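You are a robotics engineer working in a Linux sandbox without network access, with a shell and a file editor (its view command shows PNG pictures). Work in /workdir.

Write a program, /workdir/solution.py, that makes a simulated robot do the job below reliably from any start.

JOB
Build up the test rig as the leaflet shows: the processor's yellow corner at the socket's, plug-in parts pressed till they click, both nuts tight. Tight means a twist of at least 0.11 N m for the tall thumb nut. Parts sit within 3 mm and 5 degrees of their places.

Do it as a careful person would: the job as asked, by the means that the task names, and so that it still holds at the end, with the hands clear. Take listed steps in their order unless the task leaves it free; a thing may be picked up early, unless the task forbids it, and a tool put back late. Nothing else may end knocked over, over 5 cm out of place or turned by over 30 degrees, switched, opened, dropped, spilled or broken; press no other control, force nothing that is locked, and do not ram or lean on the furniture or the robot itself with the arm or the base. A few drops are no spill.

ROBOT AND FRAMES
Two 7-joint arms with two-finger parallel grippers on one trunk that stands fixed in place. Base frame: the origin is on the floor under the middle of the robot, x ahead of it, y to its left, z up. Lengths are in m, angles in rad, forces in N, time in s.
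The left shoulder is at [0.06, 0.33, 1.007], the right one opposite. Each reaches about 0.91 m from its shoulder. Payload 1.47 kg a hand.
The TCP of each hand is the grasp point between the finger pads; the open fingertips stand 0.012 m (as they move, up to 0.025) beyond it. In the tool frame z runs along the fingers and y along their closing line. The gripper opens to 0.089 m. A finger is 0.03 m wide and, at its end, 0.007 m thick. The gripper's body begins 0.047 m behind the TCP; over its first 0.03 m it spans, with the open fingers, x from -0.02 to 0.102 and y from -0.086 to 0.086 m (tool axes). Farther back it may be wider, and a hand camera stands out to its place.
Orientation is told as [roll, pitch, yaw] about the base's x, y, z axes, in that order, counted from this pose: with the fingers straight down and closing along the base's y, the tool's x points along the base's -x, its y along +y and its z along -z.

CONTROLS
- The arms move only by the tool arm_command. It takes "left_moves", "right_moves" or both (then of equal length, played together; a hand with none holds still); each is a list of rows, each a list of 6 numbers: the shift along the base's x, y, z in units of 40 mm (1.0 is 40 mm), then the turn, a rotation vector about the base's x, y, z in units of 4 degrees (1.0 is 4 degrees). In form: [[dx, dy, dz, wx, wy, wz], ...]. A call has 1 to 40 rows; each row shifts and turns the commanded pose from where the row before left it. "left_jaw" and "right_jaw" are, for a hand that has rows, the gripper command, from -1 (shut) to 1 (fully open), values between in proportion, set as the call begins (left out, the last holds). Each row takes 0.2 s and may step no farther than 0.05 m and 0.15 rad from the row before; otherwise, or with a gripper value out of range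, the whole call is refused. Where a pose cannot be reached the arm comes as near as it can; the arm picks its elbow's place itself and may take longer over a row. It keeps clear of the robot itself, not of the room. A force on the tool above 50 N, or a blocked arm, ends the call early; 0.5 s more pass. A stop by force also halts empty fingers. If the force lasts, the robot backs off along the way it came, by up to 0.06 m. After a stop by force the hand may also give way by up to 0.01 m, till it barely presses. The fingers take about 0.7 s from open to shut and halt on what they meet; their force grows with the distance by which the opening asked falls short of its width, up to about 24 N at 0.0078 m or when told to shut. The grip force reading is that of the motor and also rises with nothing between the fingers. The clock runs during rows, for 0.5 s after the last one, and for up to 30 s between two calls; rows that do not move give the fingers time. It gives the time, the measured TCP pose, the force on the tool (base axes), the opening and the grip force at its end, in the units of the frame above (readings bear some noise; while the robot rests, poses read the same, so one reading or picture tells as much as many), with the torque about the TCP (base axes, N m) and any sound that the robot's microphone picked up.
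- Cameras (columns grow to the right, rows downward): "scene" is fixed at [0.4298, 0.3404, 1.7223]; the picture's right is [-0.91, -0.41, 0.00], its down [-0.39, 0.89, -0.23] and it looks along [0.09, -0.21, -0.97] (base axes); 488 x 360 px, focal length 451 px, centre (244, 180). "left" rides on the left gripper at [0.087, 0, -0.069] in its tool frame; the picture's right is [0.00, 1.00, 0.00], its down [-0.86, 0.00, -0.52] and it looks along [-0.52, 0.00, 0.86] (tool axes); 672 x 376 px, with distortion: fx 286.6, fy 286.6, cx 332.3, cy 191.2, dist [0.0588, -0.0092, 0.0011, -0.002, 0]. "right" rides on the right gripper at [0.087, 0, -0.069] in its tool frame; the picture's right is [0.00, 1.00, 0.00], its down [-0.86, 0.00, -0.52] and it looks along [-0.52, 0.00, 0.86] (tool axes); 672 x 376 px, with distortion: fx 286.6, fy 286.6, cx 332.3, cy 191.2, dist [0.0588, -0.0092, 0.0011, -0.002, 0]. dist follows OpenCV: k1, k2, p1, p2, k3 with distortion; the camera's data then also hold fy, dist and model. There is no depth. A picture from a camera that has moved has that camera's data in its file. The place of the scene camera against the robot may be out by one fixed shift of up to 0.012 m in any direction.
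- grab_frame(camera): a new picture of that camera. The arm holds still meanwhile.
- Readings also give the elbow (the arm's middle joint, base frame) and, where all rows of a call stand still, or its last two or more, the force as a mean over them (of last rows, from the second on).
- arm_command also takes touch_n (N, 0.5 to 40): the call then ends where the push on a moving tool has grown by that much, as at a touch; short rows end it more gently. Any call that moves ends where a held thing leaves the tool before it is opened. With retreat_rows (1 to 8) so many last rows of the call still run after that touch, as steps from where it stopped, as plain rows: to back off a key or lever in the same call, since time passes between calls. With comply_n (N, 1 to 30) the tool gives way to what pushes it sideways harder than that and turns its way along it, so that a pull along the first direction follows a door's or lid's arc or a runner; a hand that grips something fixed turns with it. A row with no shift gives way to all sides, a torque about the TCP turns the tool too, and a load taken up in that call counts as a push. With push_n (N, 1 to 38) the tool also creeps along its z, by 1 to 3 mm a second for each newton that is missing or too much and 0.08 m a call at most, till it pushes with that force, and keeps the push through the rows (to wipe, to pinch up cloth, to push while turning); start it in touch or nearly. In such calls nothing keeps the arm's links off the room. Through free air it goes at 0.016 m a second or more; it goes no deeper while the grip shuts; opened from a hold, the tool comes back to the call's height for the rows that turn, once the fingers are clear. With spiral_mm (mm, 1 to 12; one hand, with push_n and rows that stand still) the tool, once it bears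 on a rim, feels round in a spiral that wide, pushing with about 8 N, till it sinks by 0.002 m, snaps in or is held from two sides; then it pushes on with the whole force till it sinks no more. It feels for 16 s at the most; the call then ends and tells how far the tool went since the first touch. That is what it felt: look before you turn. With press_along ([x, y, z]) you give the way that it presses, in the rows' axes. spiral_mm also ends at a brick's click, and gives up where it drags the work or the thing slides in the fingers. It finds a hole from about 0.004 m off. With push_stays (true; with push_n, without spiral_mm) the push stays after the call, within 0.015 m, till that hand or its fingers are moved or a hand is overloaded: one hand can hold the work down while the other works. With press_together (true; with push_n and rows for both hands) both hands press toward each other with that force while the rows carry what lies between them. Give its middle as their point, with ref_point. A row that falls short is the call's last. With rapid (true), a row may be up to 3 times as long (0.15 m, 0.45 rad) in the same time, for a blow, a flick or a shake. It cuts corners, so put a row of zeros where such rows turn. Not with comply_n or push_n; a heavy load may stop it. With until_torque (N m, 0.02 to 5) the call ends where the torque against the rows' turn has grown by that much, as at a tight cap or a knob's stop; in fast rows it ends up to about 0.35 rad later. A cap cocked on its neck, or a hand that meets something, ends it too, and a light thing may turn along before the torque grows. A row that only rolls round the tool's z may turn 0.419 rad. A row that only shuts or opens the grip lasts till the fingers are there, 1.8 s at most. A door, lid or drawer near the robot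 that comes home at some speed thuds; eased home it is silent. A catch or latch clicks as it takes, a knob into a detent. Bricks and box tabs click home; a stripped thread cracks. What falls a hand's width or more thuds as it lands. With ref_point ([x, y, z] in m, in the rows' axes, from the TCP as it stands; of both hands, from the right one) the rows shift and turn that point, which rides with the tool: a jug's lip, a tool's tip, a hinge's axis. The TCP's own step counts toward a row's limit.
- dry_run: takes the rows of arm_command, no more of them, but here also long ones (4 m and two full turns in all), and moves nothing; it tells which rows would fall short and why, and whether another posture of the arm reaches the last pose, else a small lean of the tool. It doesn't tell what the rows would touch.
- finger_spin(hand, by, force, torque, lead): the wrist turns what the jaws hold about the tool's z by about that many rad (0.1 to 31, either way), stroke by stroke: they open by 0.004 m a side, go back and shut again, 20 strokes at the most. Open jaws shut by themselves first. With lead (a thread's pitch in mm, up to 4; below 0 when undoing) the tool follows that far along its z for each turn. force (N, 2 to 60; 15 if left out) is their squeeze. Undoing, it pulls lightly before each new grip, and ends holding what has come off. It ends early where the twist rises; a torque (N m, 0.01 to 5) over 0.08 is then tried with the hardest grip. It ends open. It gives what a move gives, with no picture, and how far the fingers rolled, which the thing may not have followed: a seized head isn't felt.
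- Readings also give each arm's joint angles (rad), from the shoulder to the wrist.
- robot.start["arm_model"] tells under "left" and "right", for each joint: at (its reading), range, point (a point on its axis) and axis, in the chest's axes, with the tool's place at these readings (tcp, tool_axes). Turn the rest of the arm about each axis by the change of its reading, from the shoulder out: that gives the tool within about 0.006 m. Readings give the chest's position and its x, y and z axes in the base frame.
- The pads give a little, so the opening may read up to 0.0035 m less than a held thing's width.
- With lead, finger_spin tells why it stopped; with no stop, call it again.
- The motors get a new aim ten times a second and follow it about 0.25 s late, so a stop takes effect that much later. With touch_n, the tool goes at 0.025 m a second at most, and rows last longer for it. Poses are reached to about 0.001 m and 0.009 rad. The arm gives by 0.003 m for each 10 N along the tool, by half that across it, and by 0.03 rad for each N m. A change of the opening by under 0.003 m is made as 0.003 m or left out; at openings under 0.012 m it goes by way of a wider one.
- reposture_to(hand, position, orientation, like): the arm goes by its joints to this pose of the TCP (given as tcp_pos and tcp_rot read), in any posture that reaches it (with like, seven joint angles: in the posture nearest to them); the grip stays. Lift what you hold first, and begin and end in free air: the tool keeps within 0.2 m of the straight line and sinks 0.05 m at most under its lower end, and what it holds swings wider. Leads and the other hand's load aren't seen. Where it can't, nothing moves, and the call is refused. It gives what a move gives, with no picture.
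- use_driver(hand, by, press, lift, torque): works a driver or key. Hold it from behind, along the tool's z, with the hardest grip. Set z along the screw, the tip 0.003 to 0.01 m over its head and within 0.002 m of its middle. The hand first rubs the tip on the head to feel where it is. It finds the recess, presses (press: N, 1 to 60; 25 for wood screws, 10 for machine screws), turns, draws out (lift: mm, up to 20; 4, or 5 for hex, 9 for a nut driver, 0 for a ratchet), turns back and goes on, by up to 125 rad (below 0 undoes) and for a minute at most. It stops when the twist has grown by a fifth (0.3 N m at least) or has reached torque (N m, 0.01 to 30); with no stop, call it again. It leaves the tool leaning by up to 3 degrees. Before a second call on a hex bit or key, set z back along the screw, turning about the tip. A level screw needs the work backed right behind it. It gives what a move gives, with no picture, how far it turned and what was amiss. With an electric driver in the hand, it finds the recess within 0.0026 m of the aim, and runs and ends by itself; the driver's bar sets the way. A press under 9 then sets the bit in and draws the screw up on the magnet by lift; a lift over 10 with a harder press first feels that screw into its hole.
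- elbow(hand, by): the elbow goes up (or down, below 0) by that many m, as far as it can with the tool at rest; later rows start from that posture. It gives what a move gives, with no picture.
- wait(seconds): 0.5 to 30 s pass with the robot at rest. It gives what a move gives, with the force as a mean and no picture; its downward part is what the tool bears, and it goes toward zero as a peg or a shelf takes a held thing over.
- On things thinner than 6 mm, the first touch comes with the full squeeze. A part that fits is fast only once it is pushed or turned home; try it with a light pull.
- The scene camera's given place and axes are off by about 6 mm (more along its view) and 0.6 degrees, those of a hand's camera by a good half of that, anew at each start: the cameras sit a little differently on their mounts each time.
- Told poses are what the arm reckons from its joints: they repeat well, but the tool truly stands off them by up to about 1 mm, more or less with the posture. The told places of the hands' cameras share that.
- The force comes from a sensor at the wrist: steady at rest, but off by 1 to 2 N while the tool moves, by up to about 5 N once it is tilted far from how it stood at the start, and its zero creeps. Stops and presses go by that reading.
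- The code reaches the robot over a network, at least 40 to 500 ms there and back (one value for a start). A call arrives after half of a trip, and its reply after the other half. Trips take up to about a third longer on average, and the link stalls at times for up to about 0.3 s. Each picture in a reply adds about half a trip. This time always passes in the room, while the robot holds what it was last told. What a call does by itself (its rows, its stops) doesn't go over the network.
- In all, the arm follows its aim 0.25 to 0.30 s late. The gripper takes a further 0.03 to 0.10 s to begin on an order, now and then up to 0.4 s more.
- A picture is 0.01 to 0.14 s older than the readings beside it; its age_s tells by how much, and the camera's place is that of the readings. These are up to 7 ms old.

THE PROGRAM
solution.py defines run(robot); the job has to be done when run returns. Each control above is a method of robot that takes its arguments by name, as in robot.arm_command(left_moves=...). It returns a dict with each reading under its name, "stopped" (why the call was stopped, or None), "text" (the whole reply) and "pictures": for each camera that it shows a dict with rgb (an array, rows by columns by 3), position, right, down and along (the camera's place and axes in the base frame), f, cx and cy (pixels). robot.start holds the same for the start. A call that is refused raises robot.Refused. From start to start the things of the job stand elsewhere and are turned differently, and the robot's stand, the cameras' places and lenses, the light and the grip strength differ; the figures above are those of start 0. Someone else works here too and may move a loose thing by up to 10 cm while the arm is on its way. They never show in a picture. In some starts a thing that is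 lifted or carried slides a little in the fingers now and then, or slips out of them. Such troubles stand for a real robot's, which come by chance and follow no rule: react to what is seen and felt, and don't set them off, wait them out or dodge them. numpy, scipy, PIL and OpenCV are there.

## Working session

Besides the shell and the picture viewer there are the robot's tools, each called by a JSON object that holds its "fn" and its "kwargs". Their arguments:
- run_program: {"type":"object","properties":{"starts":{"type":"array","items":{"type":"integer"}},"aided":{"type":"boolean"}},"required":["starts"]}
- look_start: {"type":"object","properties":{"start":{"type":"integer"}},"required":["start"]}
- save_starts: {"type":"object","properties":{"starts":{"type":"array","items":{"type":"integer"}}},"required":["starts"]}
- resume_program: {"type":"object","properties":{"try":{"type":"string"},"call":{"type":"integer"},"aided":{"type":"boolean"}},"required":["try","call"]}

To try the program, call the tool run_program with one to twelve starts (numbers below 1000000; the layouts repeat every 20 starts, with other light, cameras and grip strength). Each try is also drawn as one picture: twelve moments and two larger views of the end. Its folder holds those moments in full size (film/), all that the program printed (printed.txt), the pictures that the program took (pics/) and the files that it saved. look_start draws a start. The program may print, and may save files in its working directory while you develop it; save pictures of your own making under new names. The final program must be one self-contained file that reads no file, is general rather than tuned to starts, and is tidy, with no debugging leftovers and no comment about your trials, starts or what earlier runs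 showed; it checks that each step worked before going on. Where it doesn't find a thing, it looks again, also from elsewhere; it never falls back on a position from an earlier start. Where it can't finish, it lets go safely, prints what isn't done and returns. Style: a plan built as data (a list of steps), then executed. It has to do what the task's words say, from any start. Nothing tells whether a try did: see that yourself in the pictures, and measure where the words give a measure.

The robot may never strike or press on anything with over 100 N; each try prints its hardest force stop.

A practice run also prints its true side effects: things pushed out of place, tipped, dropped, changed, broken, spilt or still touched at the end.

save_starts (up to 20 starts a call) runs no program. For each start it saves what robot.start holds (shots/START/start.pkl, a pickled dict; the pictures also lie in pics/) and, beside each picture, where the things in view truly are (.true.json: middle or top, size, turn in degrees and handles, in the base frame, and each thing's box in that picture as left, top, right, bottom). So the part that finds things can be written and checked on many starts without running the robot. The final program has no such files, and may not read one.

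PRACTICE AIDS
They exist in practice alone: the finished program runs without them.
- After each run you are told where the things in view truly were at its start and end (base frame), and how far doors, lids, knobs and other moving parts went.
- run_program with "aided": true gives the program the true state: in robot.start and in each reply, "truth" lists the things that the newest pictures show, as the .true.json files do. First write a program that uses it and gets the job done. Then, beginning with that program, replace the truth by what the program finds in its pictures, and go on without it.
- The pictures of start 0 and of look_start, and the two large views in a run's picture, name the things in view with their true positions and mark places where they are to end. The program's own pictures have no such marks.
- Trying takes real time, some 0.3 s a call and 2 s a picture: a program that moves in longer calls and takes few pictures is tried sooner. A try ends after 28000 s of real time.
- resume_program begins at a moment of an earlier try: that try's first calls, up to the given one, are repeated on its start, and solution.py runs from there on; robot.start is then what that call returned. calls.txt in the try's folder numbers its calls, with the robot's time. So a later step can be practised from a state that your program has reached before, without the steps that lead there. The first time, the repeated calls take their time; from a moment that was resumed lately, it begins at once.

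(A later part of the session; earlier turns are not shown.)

```bash
cd /workdir && ls && wc -l src/*.py dev/*.py && cat mk.sh && cat src/a_geom.py src/b_arm.py
```

```text
__pycache__
dev
mk.sh
pics
runs
shots
sm.sh
solution.py
src
src_v10
src_v8
start0
tab.py
tr.sh
v
   102 src/a_geom.py
   201 src/b_arm.py
    88 src/c_shapes.py
   118 src/d_models.py
   191 src/e_vision.py
    88 src/f_search.py
   207 src/f_stray.py
    68 src/g_plan.py
   185 src/h_grasp.py
   177 src/h_pinch.py
   223 src/i_bench.py
   192 src/j_work.py
    21 dev/ba0.py
    58 dev/ba1.py
     8 dev/ba2.py
    30 dev/cam.py
    23 dev/col.py
    76 dev/collect.py
    13 dev/e1.py
    20 dev/e2.py
    32 dev/e3.py
    55 dev/e4.py
    19 dev/e5.py
   201 dev/e6.py
     9 dev/e7.py
     8 dev/ed.py
    16 dev/lay.py
    92 dev/ld.py
    29 dev/loc.py
    19 dev/m_fin.py
    52 dev/m_loose.py
    60 dev/m_pad.py
    30 dev/m_rig.py
    11 dev/m_rim.py
    62 dev/mf.py
    14 dev/sh.py
    16 dev/sheet.py
    10 dev/t1.py
    11 dev/t2.py
    13 dev/t3.py
    18 dev/t4.py
    13 dev/t_det.py
    87 dev/tail.py
   196 dev/x.py
    29 dev/xlib.py
  3191 total
#!/bin/bash
# usage: mk.sh [until] [state.pkl] | mk.sh final
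cd /workdir
if [ "$1" = final ]; then cat src/*.py > solution.py; else
( cat src/*.py; sed "s#@UNTIL@#${1:-99}#; s#@STATE@#$2#" dev/tail.py ) > solution.py; fi
python -m py_compile solution.py && wc -l solution.py
"""Builds up the test rig of the leaflet with two arms and their hand cameras.

Lengths are in mm and poses are 4 x 4 matrices; metres appear only in calls to the robot.
"""
from dataclasses import dataclass, field, replace

import cv2
import numpy as np
from scipy.ndimage import distance_transform_edt
from scipy.optimize import least_squares
from scipy.spatial.transform import Rotation

# ---------------------------------------------------------------- geometry

DEG = np.pi / 180
UP = np.array([0.0, 0.0, 1.0])
TABLE_Z = 740.0


class Trouble(Exception):
    """A step did not go as it should."""


def rotation(vector):
    return cv2.Rodrigues(np.asarray(vector, float))[0]


def rotation_vector(matrix):
    return Rotation.from_matrix(matrix[:3, :3]).as_rotvec()


def frame(place=(0, 0, 0), axes=np.eye(3)):
    pose = np.eye(4)
    pose[:3, :3], pose[:3, 3] = axes, place
    return pose


def at(x=0.0, y=0.0, z=0.0, yaw=0.0):
    return frame((x, y, z), rotation(UP * yaw * DEG))


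def turned(x=0.0, y=0.0, z=0.0):
    return frame(axes=rotation(np.array([x, y, z]) * DEG))


def twist(six):
    return frame(six[:3], rotation(six[3:6]))


def untwist(pose):
    return np.r_[pose[:3, 3], rotation_vector(pose)]


def inverse(pose):
    return np.linalg.inv(pose)


def apply(pose, points):
    return np.asarray(points, float) @ pose[:3, :3].T + pose[:3, 3]


def shifted(pose, by):
    return frame(pose[:3, 3] + by, pose[:3, :3])


def raised(pose, height):
    return shifted(pose, UP * height)


def gap(pose, goal):
    """Shift and turn, in base axes, that lead from one pose to another."""
    return goal[:3, 3] - pose[:3, 3], rotation_vector(goal[:3, :3] @ pose[:3, :3].T)


def length(vector):
    return float(np.linalg.norm(vector))


def heading(pose):
    return np.arctan2(pose[1, 0], pose[0, 0]) / DEG


def angle_between(pose, other):
    return length(gap(pose, other)[1]) / DEG


def wrap(angle, period=2 * np.pi):
    return (angle + period / 2) % period - period / 2


FINGERS_DOWN = frame(axes=np.diag([-1.0, 1.0, -1.0]))


def tool_pose(place, yaw=0.0, lean=0.0):
    """Fingers down; a lean about the closing line lifts the camera's side."""
    return at(*place, yaw=yaw) @ FINGERS_DOWN @ turned(y=lean)


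def lean_of(tool):
    return np.arctan2(tool[2, 0], -tool[2, 2]) / DEG


# ---------------------------------------------------------------- arms

CAMERA_MOUNT = frame((87, 0, -69), np.array([[0, 1, 0], [-0.8563, 0, -0.5165], [-0.5165, 0, 0.8563]]).T)
FULL_OPENING = 88.9
STILL = [0.0] * 6


class Kinematics:
    """Elbow-up postures of one arm, from the joint model that the robot gives."""

    def __init__(self, model, chest):
        self.zero = np.array(model["at"])
        self.limits = np.array(model["range"])
        self.points = apply(chest, np.array(model["point"]) * 1000)
        self.axes = np.array(model["axis"]) @ chest[:3, :3].T
        self.axes /= np.linalg.norm(self.axes, axis=1, keepdims=True)
        self.tool = chest @ frame(np.array(model["tcp"]) * 1000,
                                  Rotation.from_matrix(np.array(model["tool_axes"]).T).as_matrix())
        self.shoulder = self.points[0]
        self.mirror = np.sign(self.axes[0, 2])

    def forward(self, angles):
        """The tool's pose and the joints' points and axes."""
        chain, points, axes = np.eye(4), [], []
        for point, axis, change in zip(self.points, self.axes, angles - self.zero):
            points.append(apply(chain, point))
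            axes.append(chain[:3, :3] @ axis)
            turn = rotation(axis * change)
            chain = chain @ frame(point - turn @ point, turn)
        return chain @ self.tool, np.array(points), np.array(axes)

    def posture(self, goal):
        """Joint angles for a tool pose, or None if it is out of comfortable reach."""
        wrist = apply(goal, (0, 0, -247)) - self.shoulder
        if length(wrist) > 730 or wrist[0] < 130:
            return None
        angles, free = self.first_guess(goal, np.arctan2(wrist[1], wrist[0])), [0, 1, 3, 4, 5, 6]
        for _ in range(30):
            pose, points, axes = self.forward(angles)
            shift, turn = gap(pose, goal)
            error = np.r_[shift / 300, turn]
            if length(error) < 1e-3:
                angles[6] = wrap(angles[6])
                return angles if self.margin(angles) > 0 else None
            jacobian = np.c_[np.cross(axes, pose[:3, 3] - points) / 300, axes][free].T
            step = jacobian.T @ np.linalg.solve(jacobian @ jacobian.T + 1e-3 * np.eye(6), error)
            angles[free] += step / max(1, np.abs(step).max() / 0.5)
        return None

    def first_guess(self, goal, bearing):
        """A half-stretched arm whose three wrist joints, one by one, turn the tool toward the goal."""
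        angles = np.array([self.mirror * bearing, 0.2, 0, 1.7, 0, 1.3, 0])
        for joint, column in ((4, 2), (5, 2), (6, 0)):
            pose, _, axes = self.forward(angles)
            now, wanted = np.cross(axes[joint], pose[:3, column]), np.cross(axes[joint], goal[:3, column])
            angles[joint] += np.arctan2(np.cross(now, wanted) @ axes[joint], now @ wanted)
        return angles

    def margin(self, angles):
        """How far, in rad, a posture is from a joint's end and from a straight elbow."""
        room = np.minimum(angles - self.limits[:, 0], self.limits[:, 1] - angles)
        return min(np.delete(room, 3).min() - 0.15, room[3] - 0.06, angles[3] - 0.72)


def rows_between(pose, goal, step):
    shift, turn = gap(pose, goal)
    count = int(np.ceil(max(length(shift) / step, length(turn) / 0.12, 1)))
    return [list(np.r_[shift / 40, turn / (4 * DEG)] / count)] * count


class Arm:
    def __init__(self, link, side):
        start = link.robot.start
        chest = frame(np.array(start["chest position"]) * 1000, np.array(start["chest axes"]).T)
        self.link, self.side, self.other = link, side, None
        self.kinematics = Kinematics(start["arm_model"][side], chest)
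        self.outward = 1 if side == "left" else -1
        self.parking = tool_pose((330, 480 * self.outward, 1000), -90 * self.outward)
        self.mount, self.balance, self.aim = CAMERA_MOUNT, np.ones(3), self.pose

    def reading(self, name):
        return np.array(self.link.reply[f"{self.side}_{name}"], float)

    @property
    def pose(self):
        turn = Rotation.from_euler("xyz", self.reading("tcp_rot")).as_matrix()
        return frame(self.reading("tcp_pos") * 1000, turn) @ FINGERS_DOWN

    @property
    def opening(self):
        return float(self.reading("width")) * 1000

    def look(self):
        picture = self.link.robot.grab_frame(camera=self.side)["pictures"][self.side]
        return View(picture, self.pose, self.opening, self.mount, self.balance)

    def even_out(self, view, places, percentile):
        """Sets the camera's gains so that the table, at places that are mostly bare, looks neutral."""
        pixels = view.project(places[None])
        gains = TABLE_GREY / np.percentile(view.sample(pixels)[view.shows(pixels)], percentile, axis=0)
        self.balance = self.balance * gains
        view.image *= np.float32(gains)

    def rows_to(self, goal, step):
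        """Rows from the motors' aim, which is reckoned from earlier rows and drawn toward the readings."""
        shift, turn = gap(self.aim, self.pose)
        pull = 0.3 if length(shift) < 2.5 and length(turn) < DEG else 1
        return rows_between(frame(self.aim[:3, 3] + pull * shift, rotation(pull * turn) @ self.aim[:3, :3]), goal, step)

    def command(self, rows, **options):
        """Plays rows; returns why they were stopped, or None."""
        return self.link.call("arm_command", **{f"{self.side}_moves": rows}, **options)["stopped"]

    def is_at(self, goal):
        return length(gap(self.pose, goal)[0]) < 4 and angle_between(self.pose, goal) < 2

    def move(self, goal, step=25.0):
        """A straight move through free air."""
        for _ in range(2):
            stopped = self.command(self.rows_to(goal, step) + [STILL])
            self.aim = self.pose if stopped else goal
            if stopped:
                raise Trouble(stopped)
            if self.is_at(goal):
                return
        raise Trouble(f"the {self.side} arm fell short")

    def settle(self, goal, tip):
        """Repeats a short move till a point that rides with the tool is over its goal."""
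        for _ in range(4):
            if length((apply(goal, tip) - apply(self.pose, tip)) * (1, 1, 0.3)) < 0.45:
                return
            self.move(goal, 10)

    def feel(self, goal, force=3.0, step=5.0):
        """A slow move down that ends at a touch; returns how far it stayed over the goal."""
        stopped = self.command(self.rows_to(goal, step), touch_n=force)
        short = self.pose[2, 3] - goal[2, 3]
        self.aim = raised(goal, short if stopped else 0)
        return short

    def push(self, force, rows=(STILL,) * 8, **options):
        """Presses down, aiming a little at the shoulder because the arm gives outward."""
        inward = (self.kinematics.shoulder - self.pose[:3, 3]) * (1, 1, 0)
        way = 0.3 * inward / length(inward) - UP
        self.command(list(rows), push_n=force, press_along=list(way / length(way)), **options)
        self.aim = self.pose

    def wiggle(self):
        """Works the tool to and fro along its pads under a light push."""
        along = self.pose[:3, 0] * 0.5 / 40
        self.push(5, [[*along * way, 0, 0, 0.08 * turn] for way, turn in zip(
            np.repeat([1, -1, 1], [5, 10, 5]), np.tile(np.repeat([1, -1, 1], [1, 2, 1]), 5) * 3)])

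    def swing_to(self, goal):
        """A move by the joints into the elbow-up posture, or by rows along that way."""
        angles = self.kinematics.posture(goal)
        if angles is None:
            raise Trouble(f"a pose is out of the {self.side} arm's reach")
        told = Rotation.from_matrix((goal @ FINGERS_DOWN)[:3, :3]).as_euler("xyz")
        try:
            stopped = self.link.call("reposture_to", hand=self.side, position=list(goal[:3, 3] / 1000),
                                     orientation=list(told), like=list(angles))["stopped"]
        except Trouble:
            way = [self.kinematics.forward(between)[0] for between in np.linspace(self.reading("joint angles"), angles, 4)]
            for pose in way[1:-1]:
                self.move(raised(pose, max(0, goal[2, 3] - pose[2, 3])))
            stopped = None
        self.aim = self.pose
        if stopped:
            raise Trouble(stopped)
        if not self.is_at(goal):
            self.move(goal)

    def sag(self, goal):
        """How far a swing to the goal would sink under its lower end."""
        start, end = self.reading("joint angles"), self.kinematics.posture(goal)
        if end is None:
            return 0.0
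        heights = [self.kinematics.forward(angles)[0][2, 3] for angles in np.linspace(start, end, 7)]
        return min(heights[0], heights[-1]) - min(heights)

    def grip(self, opening):
        self.command([STILL], **{f"{self.side}_jaw": float(np.clip(2 * opening / FULL_OPENING - 1, -1, 1))})


class Link:
    """The robot and its newest readings."""

    def __init__(self, robot):
        self.robot, self.reply, self.clicks = robot, robot.start, 0

    def call(self, control, **arguments):
        try:
            self.reply = getattr(self.robot, control)(**arguments)
        except self.robot.Refused as refusal:
            raise Trouble(f"{control} was refused: {refusal}") from None
        self.clicks += any(line.startswith("heard") and "snap" in line for line in self.reply["text"].splitlines())
        return self.reply
```

```bash
cd /workdir && cat src/c_shapes.py src/d_models.py
```

```text
# ---------------------------------------------------------------- shapes


class Prism:
    """A convex outline, listed anticlockwise, drawn out along x, y or z."""

    def __init__(self, outline, span, colour, axis=2):
        order = np.roll([0, 1, 2], axis + 1)
        outline = np.array(outline, float)
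        count = len(outline)
        sides = np.roll(outline, -1, 0) - outline
        outward = np.c_[sides[:, 1], -sides[:, 0], np.zeros(count)] / np.hypot(*sides.T)[:, None]
        self.colour = np.array(colour, float)
        self.corners = np.vstack([np.c_[outline, np.full(count, end)] for end in span])[:, order]
        self.normals = np.vstack([outward, -UP, UP])[:, order]
        self.offsets = (self.normals @ self.corners.T).max(1)
        self.edges = []  # two corners and the two faces that meet there
        for k in range(count):
            after = (k + 1) % count
            self.edges += [(k, after, k, count), (k + count, after + count, k, count + 1),
                           (k, k + count, k, (k - 1) % count)]


def box(xs, ys, zs, colour):
    return Prism([(xs[0], ys[0]), (xs[1], ys[0]), (xs[1], ys[1]), (xs[0], ys[1])], zs, colour)


def block(x, y, size_x, size_y, zs, colour):
    return box((x - size_x / 2, x + size_x / 2), (y - size_y / 2, y + size_y / 2), zs, colour)


def disc(a, b, diameter, span, colour, axis=2, sides=16):
    angles = (np.arange(sides) + 0.5) * 2 * np.pi / sides
    radius = diameter / (1 + np.cos(np.pi / sides))
    return Prism(np.c_[a + radius * np.cos(angles), b + radius * np.sin(angles)], span, colour, axis)


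def rim(x, y, size_x, size_y, wall, zs, colour):
    return [prism for side in (-0.5, 0.5) for prism in (
        block(x + side * (size_x - wall), y, wall, size_y, zs, colour),
        block(x, y + side * (size_y - wall), size_x, wall, zs, colour))]


class Shape:
    """Prisms, with points strewn along their edges."""

    def __init__(self, prisms, spacing=1.5, shades=(), side_light=0.55):
        self.prisms = [*prisms, *shades]  # shades only darken; they have no edges
        self.side_light = side_light
        self.vertices = np.vstack([prism.corners for prism in prisms])
        self.low, self.high = self.vertices.min(0), self.vertices.max(0)
        self.middle = (self.low + self.high) / 2
        self.corners = np.array([(x, y, z) for x in (self.low[0], self.high[0])
                                 for y in (self.low[1], self.high[1]) for z in (self.low[2], self.high[2])])
        samples = []
        for prism in prisms:
            for a, b, first, second in prism.edges:
                run = prism.corners[b] - prism.corners[a]
                count = int(length(run) / spacing + 0.7)
                samples += [(prism.corners[a] + run * (k + 0.5) / count, run / length(run),
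                             prism.normals[first], prism.normals[second]) for k in range(count)]
        self.points, self.tangents, *self.faces = np.array(samples).transpose(1, 0, 2)


@dataclass(eq=False)
class Thing:
    name: str
    shape: Shape
    pose: np.ndarray = None
    on: object = None  # the thing or the arm that bears it; None for the table
    lost: bool = False
    in_tool: np.ndarray = None  # its pose in the frame of the tool that holds it
    views: list = ()  # of a part that has gone astray, those in which it was found

    @property
    def middle(self):
        return apply(self.pose, self.shape.middle)

    @property
    def vertices(self):
        return apply(self.pose, self.shape.vertices)


def on_table(shape, pose):
    """The pose at the height at which the shape touches the table."""
    return raised(pose, TABLE_Z - apply(pose, shape.vertices)[:, 2].min())


# ---------------------------------------------------------------- models

FINGER_GREY = (45, 45, 45)


def finger_plate(half, end, ys):
    outline = [(end, 2.5 - half), (end, half - 2.5), (end - 2.5, half), (-40, half), (-40, -half), (end - 2.5, -half)]
    return Prism(outline, ys, FINGER_GREY, axis=1)


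FINGER = Shape([finger_plate(15.8, 0.2, (2, 7)), finger_plate(15.1, -0.8, (0.2, 2)),
                Prism([(-8, -4.5), (-8, 4.5), (-11, 7.3), (-45, 7.3), (-45, -7.3), (-11, -4.5)], (7, 14), FINGER_GREY, axis=1)])
KNUCKLE = Shape([Prism([(3, -42), (3, -75), (48, -75), (19, -42), (11, -39)], (-15, 15), FINGER_GREY, axis=0)])


def finger_reach(opening):
    """How far the fingertips stand beyond the TCP."""
    return np.sqrt(50 ** 2 - (opening / 2 - 10.7) ** 2) - 24.9


def fingers(tool, opening):
    """Both fingers, then both knuckles."""
    return [Thing("finger", shape, tool @ turned(z=turn) @ at(0, opening / 2, finger_reach(opening)))
            for shape in (FINGER, KNUCKLE) for turn in (0, 180)]


BLACK, HOLE, WHITE, STEEL = (68, 70, 74), (15, 15, 18), (228, 226, 220), (165, 165, 167)
YELLOW, BRASS, GOLD = (230, 188, 68), (195, 158, 64), (165, 145, 85)
PINK, POCKET = (178, 134, 148), (135, 98, 110)
BOARD_TOP = 17.4


def slot(x, y, size_x, size_y, top, colour, inside):
    return [block(x, y, size_x, size_y, (BOARD_TOP, top), colour),
            block(x, y, size_x - 4.2, size_y - 4.2, (top, top + 0.1), inside)]


def seat_rim(x, y, size_x, size_y):
    return [*rim(x, y, size_x, size_y, 1.5, (BOARD_TOP, 22.3), (66, 66, 70)),
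            block(x, y, size_x - 3, size_y - 3, (BOARD_TOP, 19.6), (80, 81, 86))]


def socket_corner(sx, sy):
    colour = YELLOW if (sx, sy) == (-1, 1) else WHITE
    return [block(-36 + 22.25 * sx, 12 + 18 * sy, 3.1, 11.6, (22.3, 25.6), colour),
            block(-36 + 18 * sx, 12 + 22.25 * sy, 11.6, 3.1, (22.3, 25.6), colour)]


SIGNS = [(-1, -1), (-1, 1), (1, -1), (1, 1)]
RIG = Shape([
    block(0, 0, 236, 210, (0, 6.7), (85, 89, 98)), block(0, 0, 220.4, 190, (16, BOARD_TOP), (60, 84, 68)),
    *[disc(105 * sx, 90 * sy, 5.1, (BOARD_TOP, 18.7), WHITE, sides=8) for sx, sy in SIGNS],
    block(-36, 12, 48.8, 48.8, (BOARD_TOP, 22.3), WHITE), block(-36, 12, 35.7, 35.7, (22.3, 22.4), (95, 85, 70)),
    *[prism for signs in SIGNS for prism in socket_corner(*signs)],
    *[prism for y in (-30, 54) for prism in (disc(-36, y, 8.5, (BOARD_TOP, 26.4), STEEL, sides=6),
                                              disc(-36, y, 3.9, (26.4, 39), STEEL, sides=8))],
    *seat_rim(15, 12, 16.9, 53), *seat_rim(55, -22, 33.2, 33.2),
    *slot(99, 18, 8, 91.4, 27.9, WHITE, (130, 130, 120)), *slot(60, 54, 8, 28, 27.9, WHITE, (130, 130, 120)),
    *slot(66, -73, 8, 26.4, 25.9, BLACK, HOLE),
    *slot(-30, -62, 139.8, 8, 25.9, BLACK, HOLE), *slot(-30, -84, 139.8, 8, 25.9, BLACK, HOLE),
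    *slot(-96, 72, 9, 16.4, 26.8, BLACK, HOLE), *slot(-96, 38, 10.8, 14.4, 26.8, (195, 82, 80), (80, 18, 18)),
    *slot(-96, 3, 9, 22.4, 26.8, (126, 88, 162), (45, 20, 65)),
    *slot(-96, -36, 9, 19.4, 26.8, (75, 115, 205), (20, 35, 80)),
    *[block(x, 87, 17.1, 15, (BOARD_TOP, 30.5), (170, 170, 175)) for x in range(-61, 12, 24)],
    *[disc(31, y, 4.8, (BOARD_TOP, 23.7), (122, 122, 126), sides=8) for y in range(7, 71, 9)]], 2.5, side_light=0.33)

HOLDER = Shape([block(0, 0, 289.2, 159, (0, 8), PINK), *[block(*pocket, (8, 14.2), POCKET) for pocket in (
    (-120.3, 43, 10.6, 19.2), (-120.3, -37, 12.2, 17.3), (-70.3, 43, 10.7, 25.2), (-70.3, -37, 10.7, 22.3),
    (-20.1, 0, 10.1, 142.7), (21.9, 0, 10.1, 142.7), (68.1, -47, 10.1, 29.3), (68.1, 38, 10.1, 30.9),
    (120, 6, 10.1, 94.5))]], 2.5, side_light=0.45)
TRAY = Shape([box((-36.5, 37), (-103, 27.2), (0, 8), PINK), block(0, 0, 36.5, 36.5, (8, 18), PINK)], 2.5, side_light=0.4)

EASEL = Shape([Prism([(0, -3), (278, 157), (0, 200)], (-214, 214), WHITE, axis=1)], 10)
LEAFLET_FOOT = Shape([block(23, 0, 76, 420, (0, 65), (205, 205, 205)), *[  # its lowest row of pictures, seen from above
    block(23, y, 48, 52, (65, 66), (grey, grey, grey)) for y, grey in ((152, 115), (50, 115), (-50, 65), (-150, 50))]], 10)

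LONG_SINK = Shape([block(0, 0, 11.8, 48.2, (0, 3.6), BRASS),
                   *[block(0, 3.9 * k, 11.8, 1.4, (3.6, 18), BRASS) for k in range(-6, 7)]],
                  shades=[block(0, 0, 2, 46, (3.6, 14), (40, 28, 8))], side_light=0.45)
SQUARE_SINK = Shape([block(0, 0, 28, 28, (0, 2.8), (35, 75, 145)),
                     *[block(x, y, 1.8, 1.8, (2.8, 14.8), (70, 135, 225))
                       for x in np.linspace(-13.15, 13.15, 8) for y in np.linspace(-13.15, 13.15, 8)]], 2.0, side_light=0.3)
PROCESSOR = Shape([block(0, 0, 40.3, 40.3, (0, 2.5), (55, 85, 64)), block(0, 0, 35.4, 35.4, (2.5, 4.6), (175, 175, 175)),
                   Prism([(-17.1, 17.1), (-17.1, 5.2), (-5.2, 17.1)], (4.6, 4.7), YELLOW)])
COOLER = Shape([block(0, 0, 19.3, 103.5, (0, 2.8), (215, 215, 215)), block(0, 0, 55, 55, (0, 20), (155, 155, 158)),
                *[disc(0, y, 6.6, (2.8, 2.9), (80, 80, 80), sides=12) for y in (-42, 42)],
                *rim(0, 0, 55.2, 55.2, 2.2, (20, 23.7), (65, 65, 70))])
NUT = Shape([disc(0, 0, 12.7, (0, 22.7), (200, 120, 42)), disc(0, 0, 17.8, (22.7, 32.7), (190, 148, 58)),
             disc(0, 0, 5.1, (32.7, 32.8), (25, 15, 5), sides=8)], 1.2)
FAN = Shape([Prism([(25, -22.2), (25, 22.2), (22.2, 25), (-22.2, 25), (-25, 22.2), (-25, -22.2), (-22.2, -25), (22.2, -25)],
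                   (0, 11.5), (64, 63, 64)),
             disc(0, 0, 20.1, (11.5, 11.6), (195, 120, 82)), disc(0, 0, 16, (11.5, 11.65), (66, 65, 68)),
             *[disc(20.2 * sx, 20.2 * sy, 2.7, (-0.1, 11.6), HOLE, sides=8) for sx, sy in SIGNS],
             disc(0, 0, 20.1, (-0.1, 0), (195, 120, 82)),
             block(0, 0, 2, 46, (-0.15, 0), (64, 63, 64)), block(0, 0, 46, 2, (-0.15, 0), (64, 63, 64))],
            shades=[disc(0, 0, 44, (-0.05, 11.55), (115, 62, 34))])
MEMORY = Shape([block(0, 0, 1.4, 133, (0, 8), GOLD), block(0, 0, 5.7, 132.4, (7.2, 34), (195, 45, 45)),
                *[block(0, 58.3 - 6 * k, 6.6, 3.1, (22.4, 34.1), (84, 70, 72)) for k in range(5)]])
BEEPER = Shape([block(0, 0, 2.5, 10, (0, 8), GOLD), disc(0, 0, 13.2, (8, 21.3), (57, 57, 61)),
                disc(0, 0, 2.1, (21.3, 21.4), WHITE, sides=8)], 1.2)
STARTER = Shape([block(0, 0, 4, 7.5, (0, 8), GOLD), block(0, 0, 13.9, 13.9, (8, 19.4), (222, 212, 207)),
                 disc(0, 0, 9.5, (19.4, 22.3), (228, 82, 78))], 1.2)
DISPLAY = Shape([block(0, 0, 2.5, 16, (0, 8), GOLD), block(0, 0, 1.7, 25.6, (7.5, 34.6), (106, 70, 145)),
                 box((-4.9, -0.8), (-9.7, 9.7), (14.3, 29.4), (55, 60, 62))], 1.2)
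CLOCK = Shape([block(0, 0, 2.5, 13, (0, 8), GOLD), block(0, 0, 1.7, 23.7, (7.3, 35.4), (80, 100, 180)),
               disc(0, 22, 19.4, (-5, -1.7), (205, 175, 182), axis=0)], 1.2)
GRAPHICS = Shape([block(0, 0, 1.6, 85, (0, 8), GOLD), box((-0.8, 0.8), (-74.6, 61.9), (7.7, 64.2), (72, 70, 74)),
                  box((-11.9, 3.1), (61.7, 62.4), (8.4, 69.3), STEEL), box((-4.8, -0.8), (-65.4, 47.8), (14, 59.7), (175, 177, 182)),
                  box((-11.8, -4.8), (-67.5, 49.8), (11.1, 59.9), (80, 82, 92)),
                  disc(-10.9, 35.7, 42.6, (-11.9, -11.8), (30, 30, 32), axis=0),
                  disc(-10.9, 35.7, 15.5, (-12, -11.8), (80, 160, 100), axis=0)], 2.0)
NETWORK = Shape([block(0, 0, 1.6, 21.5, (0, 8.2), GOLD), box((-0.8, 0.8), (-36, 25.9), (8.2, 52.2), (68, 108, 76)),
                 box((-12.9, 3.3), (25.9, 26.5), (8.6, 59.9), STEEL), box((-12.8, -0.8), (8, 25.9), (22.5, 37.6), STEEL),
                 box((-1.9, -0.8), (-18.4, -4.1), (21.9, 35.2), (55, 55, 58))])
FLASH = Shape([block(0, 0, 1.4, 20, (0, 7), GOLD), block(0, 0, 4.6, 21.5, (7, 80), (222, 122, 48)),
               block(-2.35, 0, 0.1, 15.7, (20.5, 72.1), (50, 50, 55))])
```

```bash
cd /workdir && cat src/e_vision.py src/f_search.py
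```

```text
# ---------------------------------------------------------------- vision

TABLE_GREY = 160.0  # pictures are scaled so that the bare table has this value
SHADED_TABLE = (138.0, 138.0, 138.0)
DIM_BRIGHTNESS = (np.eye(3) - 0.5 / 3).astype(np.float32)  # shadows change brightness more than hue


class View:
    """One picture, with its lens and the camera's pose."""

    def __init__(self, picture, tool, opening, mount, balance):
        self.tool, self.pose, self.fingers = tool, tool @ mount, fingers(tool, opening)
        self.image = picture["rgb"].astype(np.float32) * np.float32(balance)
        self.unhidden = None
        self.size = np.array(self.image.shape[1::-1])
        self.focal = picture["f"]
        self.lens = np.array([[self.focal, 0, picture["cx"]], [0, picture.get("fy", self.focal), picture["cy"]], [0, 0, 1]])
        self.distortion = np.array(picture.get("dist", np.zeros(5)), float)

    def project(self, points):
        """Pixels of points; those that are far outside the picture get -1000."""
        x, y, z = np.moveaxis(apply(inverse(self.pose), points), -1, 0)
        outside = (z < 10) | (np.hypot(x, y) > 1.6 * z)
        z = np.where(outside, 1e6, z)
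        x, y = x / z, y / z
        k1, k2, p1, p2, _ = self.distortion
        r2 = x * x + y * y
        radial = 1 + r2 * (k1 + k2 * r2)
        flat = np.stack([x * radial + 2 * p1 * x * y + p2 * (r2 + 2 * x * x),
                         y * radial + 2 * p2 * x * y + p1 * (r2 + 2 * y * y)], -1)
        return np.where(outside[..., None], -1000, flat * self.lens.diagonal()[:2] + self.lens[:2, 2])

    def inside(self, pixels, margin=0):
        return ((pixels >= margin) & (pixels <= self.size - 1 - margin)).all(-1)

    def shows(self, pixels):
        """Which pixels are in the picture and not hidden by the fingers."""
        if self.unhidden is None:
            coarse = np.stack(np.meshgrid(*[np.arange(1.5, size, 4) for size in self.size]), -1)
            self.unhidden = cv2.erode(np.float32(self.render(coarse, self.fingers)[2] < 0), np.ones((5, 5)))
        return cv2.remap(self.unhidden, np.float32((pixels - 1.5) / 4), None, cv2.INTER_LINEAR) > 0.99

    def sample(self, pixels):
        return cv2.remap(self.image, pixels.astype(np.float32), None, cv2.INTER_LINEAR,
                         borderMode=cv2.BORDER_REPLICATE)

    def render(self, pixels, things):
        """Colour, depth and index of the thing that each pixel should show (-1 for the table)."""
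        layout = pixels.shape[:-1]
        flat = cv2.undistortPoints(pixels.reshape(-1, 1, 2).astype(float), self.lens, self.distortion)[:, 0]
        rays = np.c_[flat, np.ones(len(flat))]
        colour = np.tile(SHADED_TABLE, (len(rays), 1))
        depth, owner = np.full(len(rays), 1e4), np.full(len(rays), -1)
        for index, thing in enumerate(things):
            to_camera = inverse(self.pose) @ thing.pose
            near = self._covered(flat, apply(to_camera, thing.shape.corners))
            if not len(near):
                continue
            eye, near_flat = inverse(to_camera)[:3, 3], flat[near]
            for prism in thing.shape.prisms:
                tried = near[self._covered(near_flat, apply(to_camera, prism.corners))]
                if not len(tried):
                    continue
                slope = rays[tried] @ (to_camera[:3, :3] @ prism.normals.T) + 1e-12
                reach = (prism.offsets - prism.normals @ eye) / slope
                entries = np.where(slope < 0, reach, -np.inf)
                entry = entries.max(1)
                hit = (entry > 0) & (entry < np.where(slope > 0, reach, np.inf).min(1)) & (entry < depth[tried])
                light = np.interp(prism.normals @ thing.pose[2, :3], (0, 1), (thing.shape.side_light, 1))
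                colour[tried[hit]] = light[entries[hit].argmax(1), None] * prism.colour
                depth[tried[hit]], owner[tried[hit]] = entry[hit], index
        return colour.reshape(*layout, 3), depth.reshape(layout), owner.reshape(layout)

    @staticmethod
    def _covered(flat, corners):
        if corners[:, 2].min() < 1:
            return np.arange(len(flat) if corners[:, 2].max() > 1 else 0)
        seen = corners[:, :2] / corners[:, 2:]
        (left, top), (right, bottom) = seen.min(0), seen.max(0)
        return np.flatnonzero((flat[:, 0] >= left) & (flat[:, 0] <= right) & (flat[:, 1] >= top) & (flat[:, 1] <= bottom))


class Edges:
    """A thing's visible edge points in one view, and how well each matches at shifts across its edge."""

    PROFILE = np.arange(-4.75, 5, 0.5)  # pixels across an edge
    BLUR = np.exp(-0.5 * (np.arange(-2, 2.1, 0.5) / 0.85) ** 2)

    def __init__(self, view, thing, others, reach):
        shape, scene = thing.shape, [thing, *others, *view.fingers]
        to_eye = apply(inverse(thing.pose), view.pose[:3, 3]) - shape.points
        points = apply(thing.pose, shape.points)
        pixels = view.project(points)
        along = view.project(apply(thing.pose, shape.points + 0.1 * shape.tangents)) - pixels
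        depths = apply(inverse(view.pose), points)[:, 2]
        facing = np.maximum(*[(to_eye * normals).sum(1) for normals in shape.faces]) > 0
        chosen = np.flatnonzero(facing & view.inside(pixels, 6) & (np.hypot(*along.T) * depths > 0.025 * view.focal))
        self.view, self.points = view, points[:0]
        if len(chosen):
            chosen = chosen[view.render(pixels[chosen], scene)[1] > depths[chosen] - 0.3]
        if not len(chosen):
            return
        pixels, along = pixels[chosen], along[chosen] / np.hypot(*along[chosen].T)[:, None]
        across = along[:, ::-1] * (1, -1)
        drawn, _, owner = view.render(pixels[:, None] + across[:, None] * self.PROFILE[:, None], scene)
        middle = len(self.PROFILE) // 2
        clear = (np.linalg.norm(drawn[:, middle] - drawn[:, middle - 1], axis=1) > 18) & (owner <= len(others)).all(1)
        self.chosen, self.points, self.pixels, self.across = chosen[clear], points[chosen[clear]], pixels[clear], across[clear]
        if len(self.points):
            self._match(drawn[clear], along[clear], reach)

    def _match(self, drawn, along, reach):
        windows = np.lib.stride_tricks.sliding_window_view
        expected = windows(drawn @ DIM_BRIGHTNESS, len(self.BLUR), 1) @ (self.BLUR / self.BLUR.sum())
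        expected -= expected.mean(1, keepdims=True)
        width, steps = expected.shape[1], int(2 * reach) + 1
        offsets = (np.arange(width + 2 * steps) - (width - 1) / 2 - steps) * 0.5
        line = self.pixels[:, None] + self.across[:, None] * offsets[:, None]
        seen = np.mean([self.view.sample(line + k * along[:, None]) for k in (-1, 0, 1)], 0) @ DIM_BRIGHTNESS
        seen = windows(seen, width, 1)
        seen = seen - seen.mean(-1, keepdims=True)
        energy = (expected ** 2).sum((1, 2))[:, None]
        self.scores = np.einsum("nskw,nwk->ns", seen, expected) / np.sqrt(
            energy * ((seen ** 2).sum((2, 3)) + 0.03 * energy + 3 * width * 1.2 ** 2))
        self.shifts = np.arange(-steps, steps + 1) * 0.5
        before, here, after = self.scores[:, :-2], self.scores[:, 1:-1], self.scores[:, 2:]
        self.strengths = np.where((here > before) & (here >= after), np.clip((here - 0.5) / 0.4, 0, 1) ** 2, 0)
        self.peaks = self.shifts[1:-1] + 0.25 * (after - before) / np.maximum(2 * here - before - after, 1e-6)

    def travel(self, motion):
        """How many pixels across their edges a motion takes the points."""
        return ((self.view.project(apply(motion, self.points)) - self.pixels) * self.across).sum(-1)

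    def pull(self, moved, width):
        """For each point, the way left to the matching peaks near it, and their weight."""
        ways = self.peaks - moved[:, None]
        weights = self.strengths * np.exp(-0.5 * (ways / width) ** 2)
        total = weights.sum(1) + 1e-9
        return (weights * ways).sum(1) / total, total / (total + 0.15) * weights.max(1) ** 0.25


@dataclass
class Fit:
    motion: np.ndarray  # takes the things to where they are seen
    change: np.ndarray  # the same as a twist of the frame that the fit went by
    information: np.ndarray  # on that twist
    quality: float  # how well the edges in view match, 0 to 1
    count: int  # how many edge points are in view

    def move(self, things):
        for thing in things:
            thing.pose = self.motion @ thing.pose


def moved(things, motion):
    return [Thing(thing.name, thing.shape, motion @ thing.pose) for thing in things]


def fit(things, views, others, spread, about=None, reaches=(6, 3, 2)):
    """Moves a rigid group onto its edges in the views, with six spreads (mm, degrees) as the prior.

    The spreads are counted in the frame `about`, by default the base's axes at the first thing's middle.
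    """
    about = at(*things[0].middle) if about is None else about
    prior = np.diag(1 / (np.array(spread) * (1, 1, 1, DEG, DEG, DEG)) ** 2)
    nudges = np.diag([0.01] * 3 + [1e-4] * 3)
    six, information = np.zeros(6), np.zeros((6, 6))
    for reach in reaches:
        drawn_at = about @ twist(six)
        group = moved(things, drawn_at @ inverse(about))
        sets = [Edges(view, thing, [other for other in (*group, *others) if other is not thing], reach)
                for view in views for thing in group]
        sets = [edges for edges in sets if len(edges.points)]
        if not sets:
            return Fit(np.eye(4), np.zeros(6), np.zeros((6, 6)), 0.0, 0)

        def travels(change):
            return [edges.travel(about @ twist(change) @ inverse(drawn_at)) for edges in sets]

        jacobian = np.array([np.concatenate(travels(six + nudge)) / nudge.max() for nudge in nudges]).T
        for width in np.geomspace(0.6 * reach, 0.6, 8):
            ways, weights = np.hstack([edges.pull(gone, width) for edges, gone in zip(sets, travels(six))])
            weights /= 0.8 ** 2 * max(1, len(weights) / 300)
            information = jacobian.T * weights @ jacobian
            six = six + np.linalg.solve(information + prior, jacobian.T @ (weights * ways) - prior @ six)
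    matches = np.concatenate([(edges.scores * (np.abs(edges.shifts - gone[:, None]) < 0.8)).max(1)
                              for edges, gone in zip(sets, travels(six))])
    quality = float(np.clip((matches - 0.3) / 0.5, 0, 1).mean())
    return Fit(about @ twist(six) @ inverse(about), six, information, quality, len(matches))


# ---------------------------------------------------------------- searching the table

CELL = 2.0
AREA = np.array([(160.0, -460.0), (960.0, 560.0)])
CELLS = np.stack(np.meshgrid(*[np.arange(*AREA[:, k], CELL) for k in (0, 1)], indexing="ij"), -1)


def contrast(colours):
    """How colours differ from the table's, in brightness and in two kinds of hue."""
    logs = np.log((colours + 25) / (TABLE_GREY + 25))
    return (logs @ np.array([(0.2, 0.2, 0.2), (1.4, -1.4, 0), (0.6, 0.6, -1.2)]).T).astype(np.float32)


def mosaic(views, height):
    """The contrast seen from straight above at one height over the table, and where anything was seen."""
    points = np.dstack([CELLS, np.full(CELLS.shape[:2], TABLE_Z + height)])
    total, weights = np.zeros(points.shape, np.float32), np.zeros(points.shape[:2], np.float32)
    for view in views:
        pixels = view.project(points)
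        rays = view.pose[:3, 3] - points
        distances = np.linalg.norm(rays, axis=2)
        weight = (rays[..., 2] / distances) ** 14 * (300 / distances) ** 2 * view.shows(pixels)
        total += weight[..., None] * contrast(view.sample(pixels))
        weights += weight
    return total / (weights[..., None] + 1e-12), weights > 1e-4


def top_view(things):
    """The contrast that things show from above, round the base's origin, and which cells they and their border cover."""
    outlines = [(apply(thing.pose, prism.corners), prism.colour) for thing in things for prism in thing.shape.prisms]
    half = int(max(np.hypot(*corners[:, :2].T).max() for corners, _ in outlines) / CELL) + 5
    canvas = np.full((4 * (2 * half + 1),) * 2 + (4,), (*SHADED_TABLE, 0), np.float32)
    for corners, colour in sorted(outlines, key=lambda outline: outline[0][:, 2].max()):
        pixels = np.round((corners[:, 1::-1] / CELL + half + 0.5) * 4 - 0.5).astype(np.int32)
        cv2.fillConvexPoly(canvas, cv2.convexHull(pixels), (*colour, 1))
    canvas = cv2.resize(canvas, (2 * half + 1,) * 2, interpolation=cv2.INTER_AREA)
    return contrast(canvas[..., :3]), cv2.dilate(np.float32(canvas[..., 3] > 0.2), np.ones((7, 7)))


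def sharpened(contrasts):
    """Contrasts with their grain smoothed and the broad shadows and glare taken out."""
    contrasts = cv2.GaussianBlur(contrasts, (0, 0), 0.8)
    contrasts[..., 0] = 1.5 * (contrasts[..., 0] - 0.75 * cv2.GaussianBlur(contrasts[..., 0], (0, 0), 6))
    return contrasts


def sightings(things, views, yaws, count, allowed=True):
    """The best matches for a group of things that is given about the base's origin, as (match, pose of that origin)."""
    corners = apply(things[0].pose, things[0].shape.corners)
    seen = sharpened(mosaic(views, 0.6 * corners[:, 2].max())[0])
    energy = (seen ** 2).sum(2)
    best, best_yaw = np.full(energy.shape, -1.0), np.zeros(energy.shape)
    for yaw in yaws:
        drawn, cover = top_view(moved(things, at(yaw=yaw)))
        drawn = sharpened(drawn) * cover[..., None]
        shared = sum(cv2.filter2D(seen[..., k], -1, drawn[..., k], borderType=cv2.BORDER_CONSTANT) for k in range(3))
        match = 2 * shared / (cv2.filter2D(energy, -1, cover, borderType=cv2.BORDER_CONSTANT) + (drawn ** 2).sum())
        best_yaw[match > best] = yaw
        best = np.maximum(best, match)
    best, found = np.where(allowed, best, -1), []
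    for _ in range(count):
        cell = np.unravel_index(best.argmax(), best.shape)
        found.append((best[cell], at(*CELLS[cell], TABLE_Z, best_yaw[cell])))
        best[np.linalg.norm(CELLS - CELLS[cell], axis=2) < 0.3 * CELL * len(cover)] = -1
    return found


def best_views(views, place, count=2):
    """The views that show a place nearest and most nearly from above."""
    def worth(view):
        ray = view.pose[:3, 3] - place
        return ray[2] / length(ray) ** 2 * view.shows(view.project(place[None, None])).item()

    return [view for view in sorted(views, key=worth, reverse=True)[:count] if worth(view) > 0]


def search(things, views, others, allowed=True):
    """Where on the table a group given about the base's origin is seen, and how surely (0 to 1)."""
    results = [(0.0, None)]
    steps = int(np.clip(np.hypot(*things[0].vertices[:, :2].T).max(), 18, 60))
    for match, origin in sightings(things, views, np.arange(steps) * 360 / steps, 4, allowed):
        if match > max(0.25, max(result[0] for result in results)):
            group = moved(things, origin)
            seen = fit(group, best_views(views, group[0].middle), others, (6, 6, 0.01, 0.01, 0.01, 6), reaches=(7, 4, 2))
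            results.append((match * seen.quality, seen.motion @ origin))
    return max(results, key=lambda result: result[0])
```

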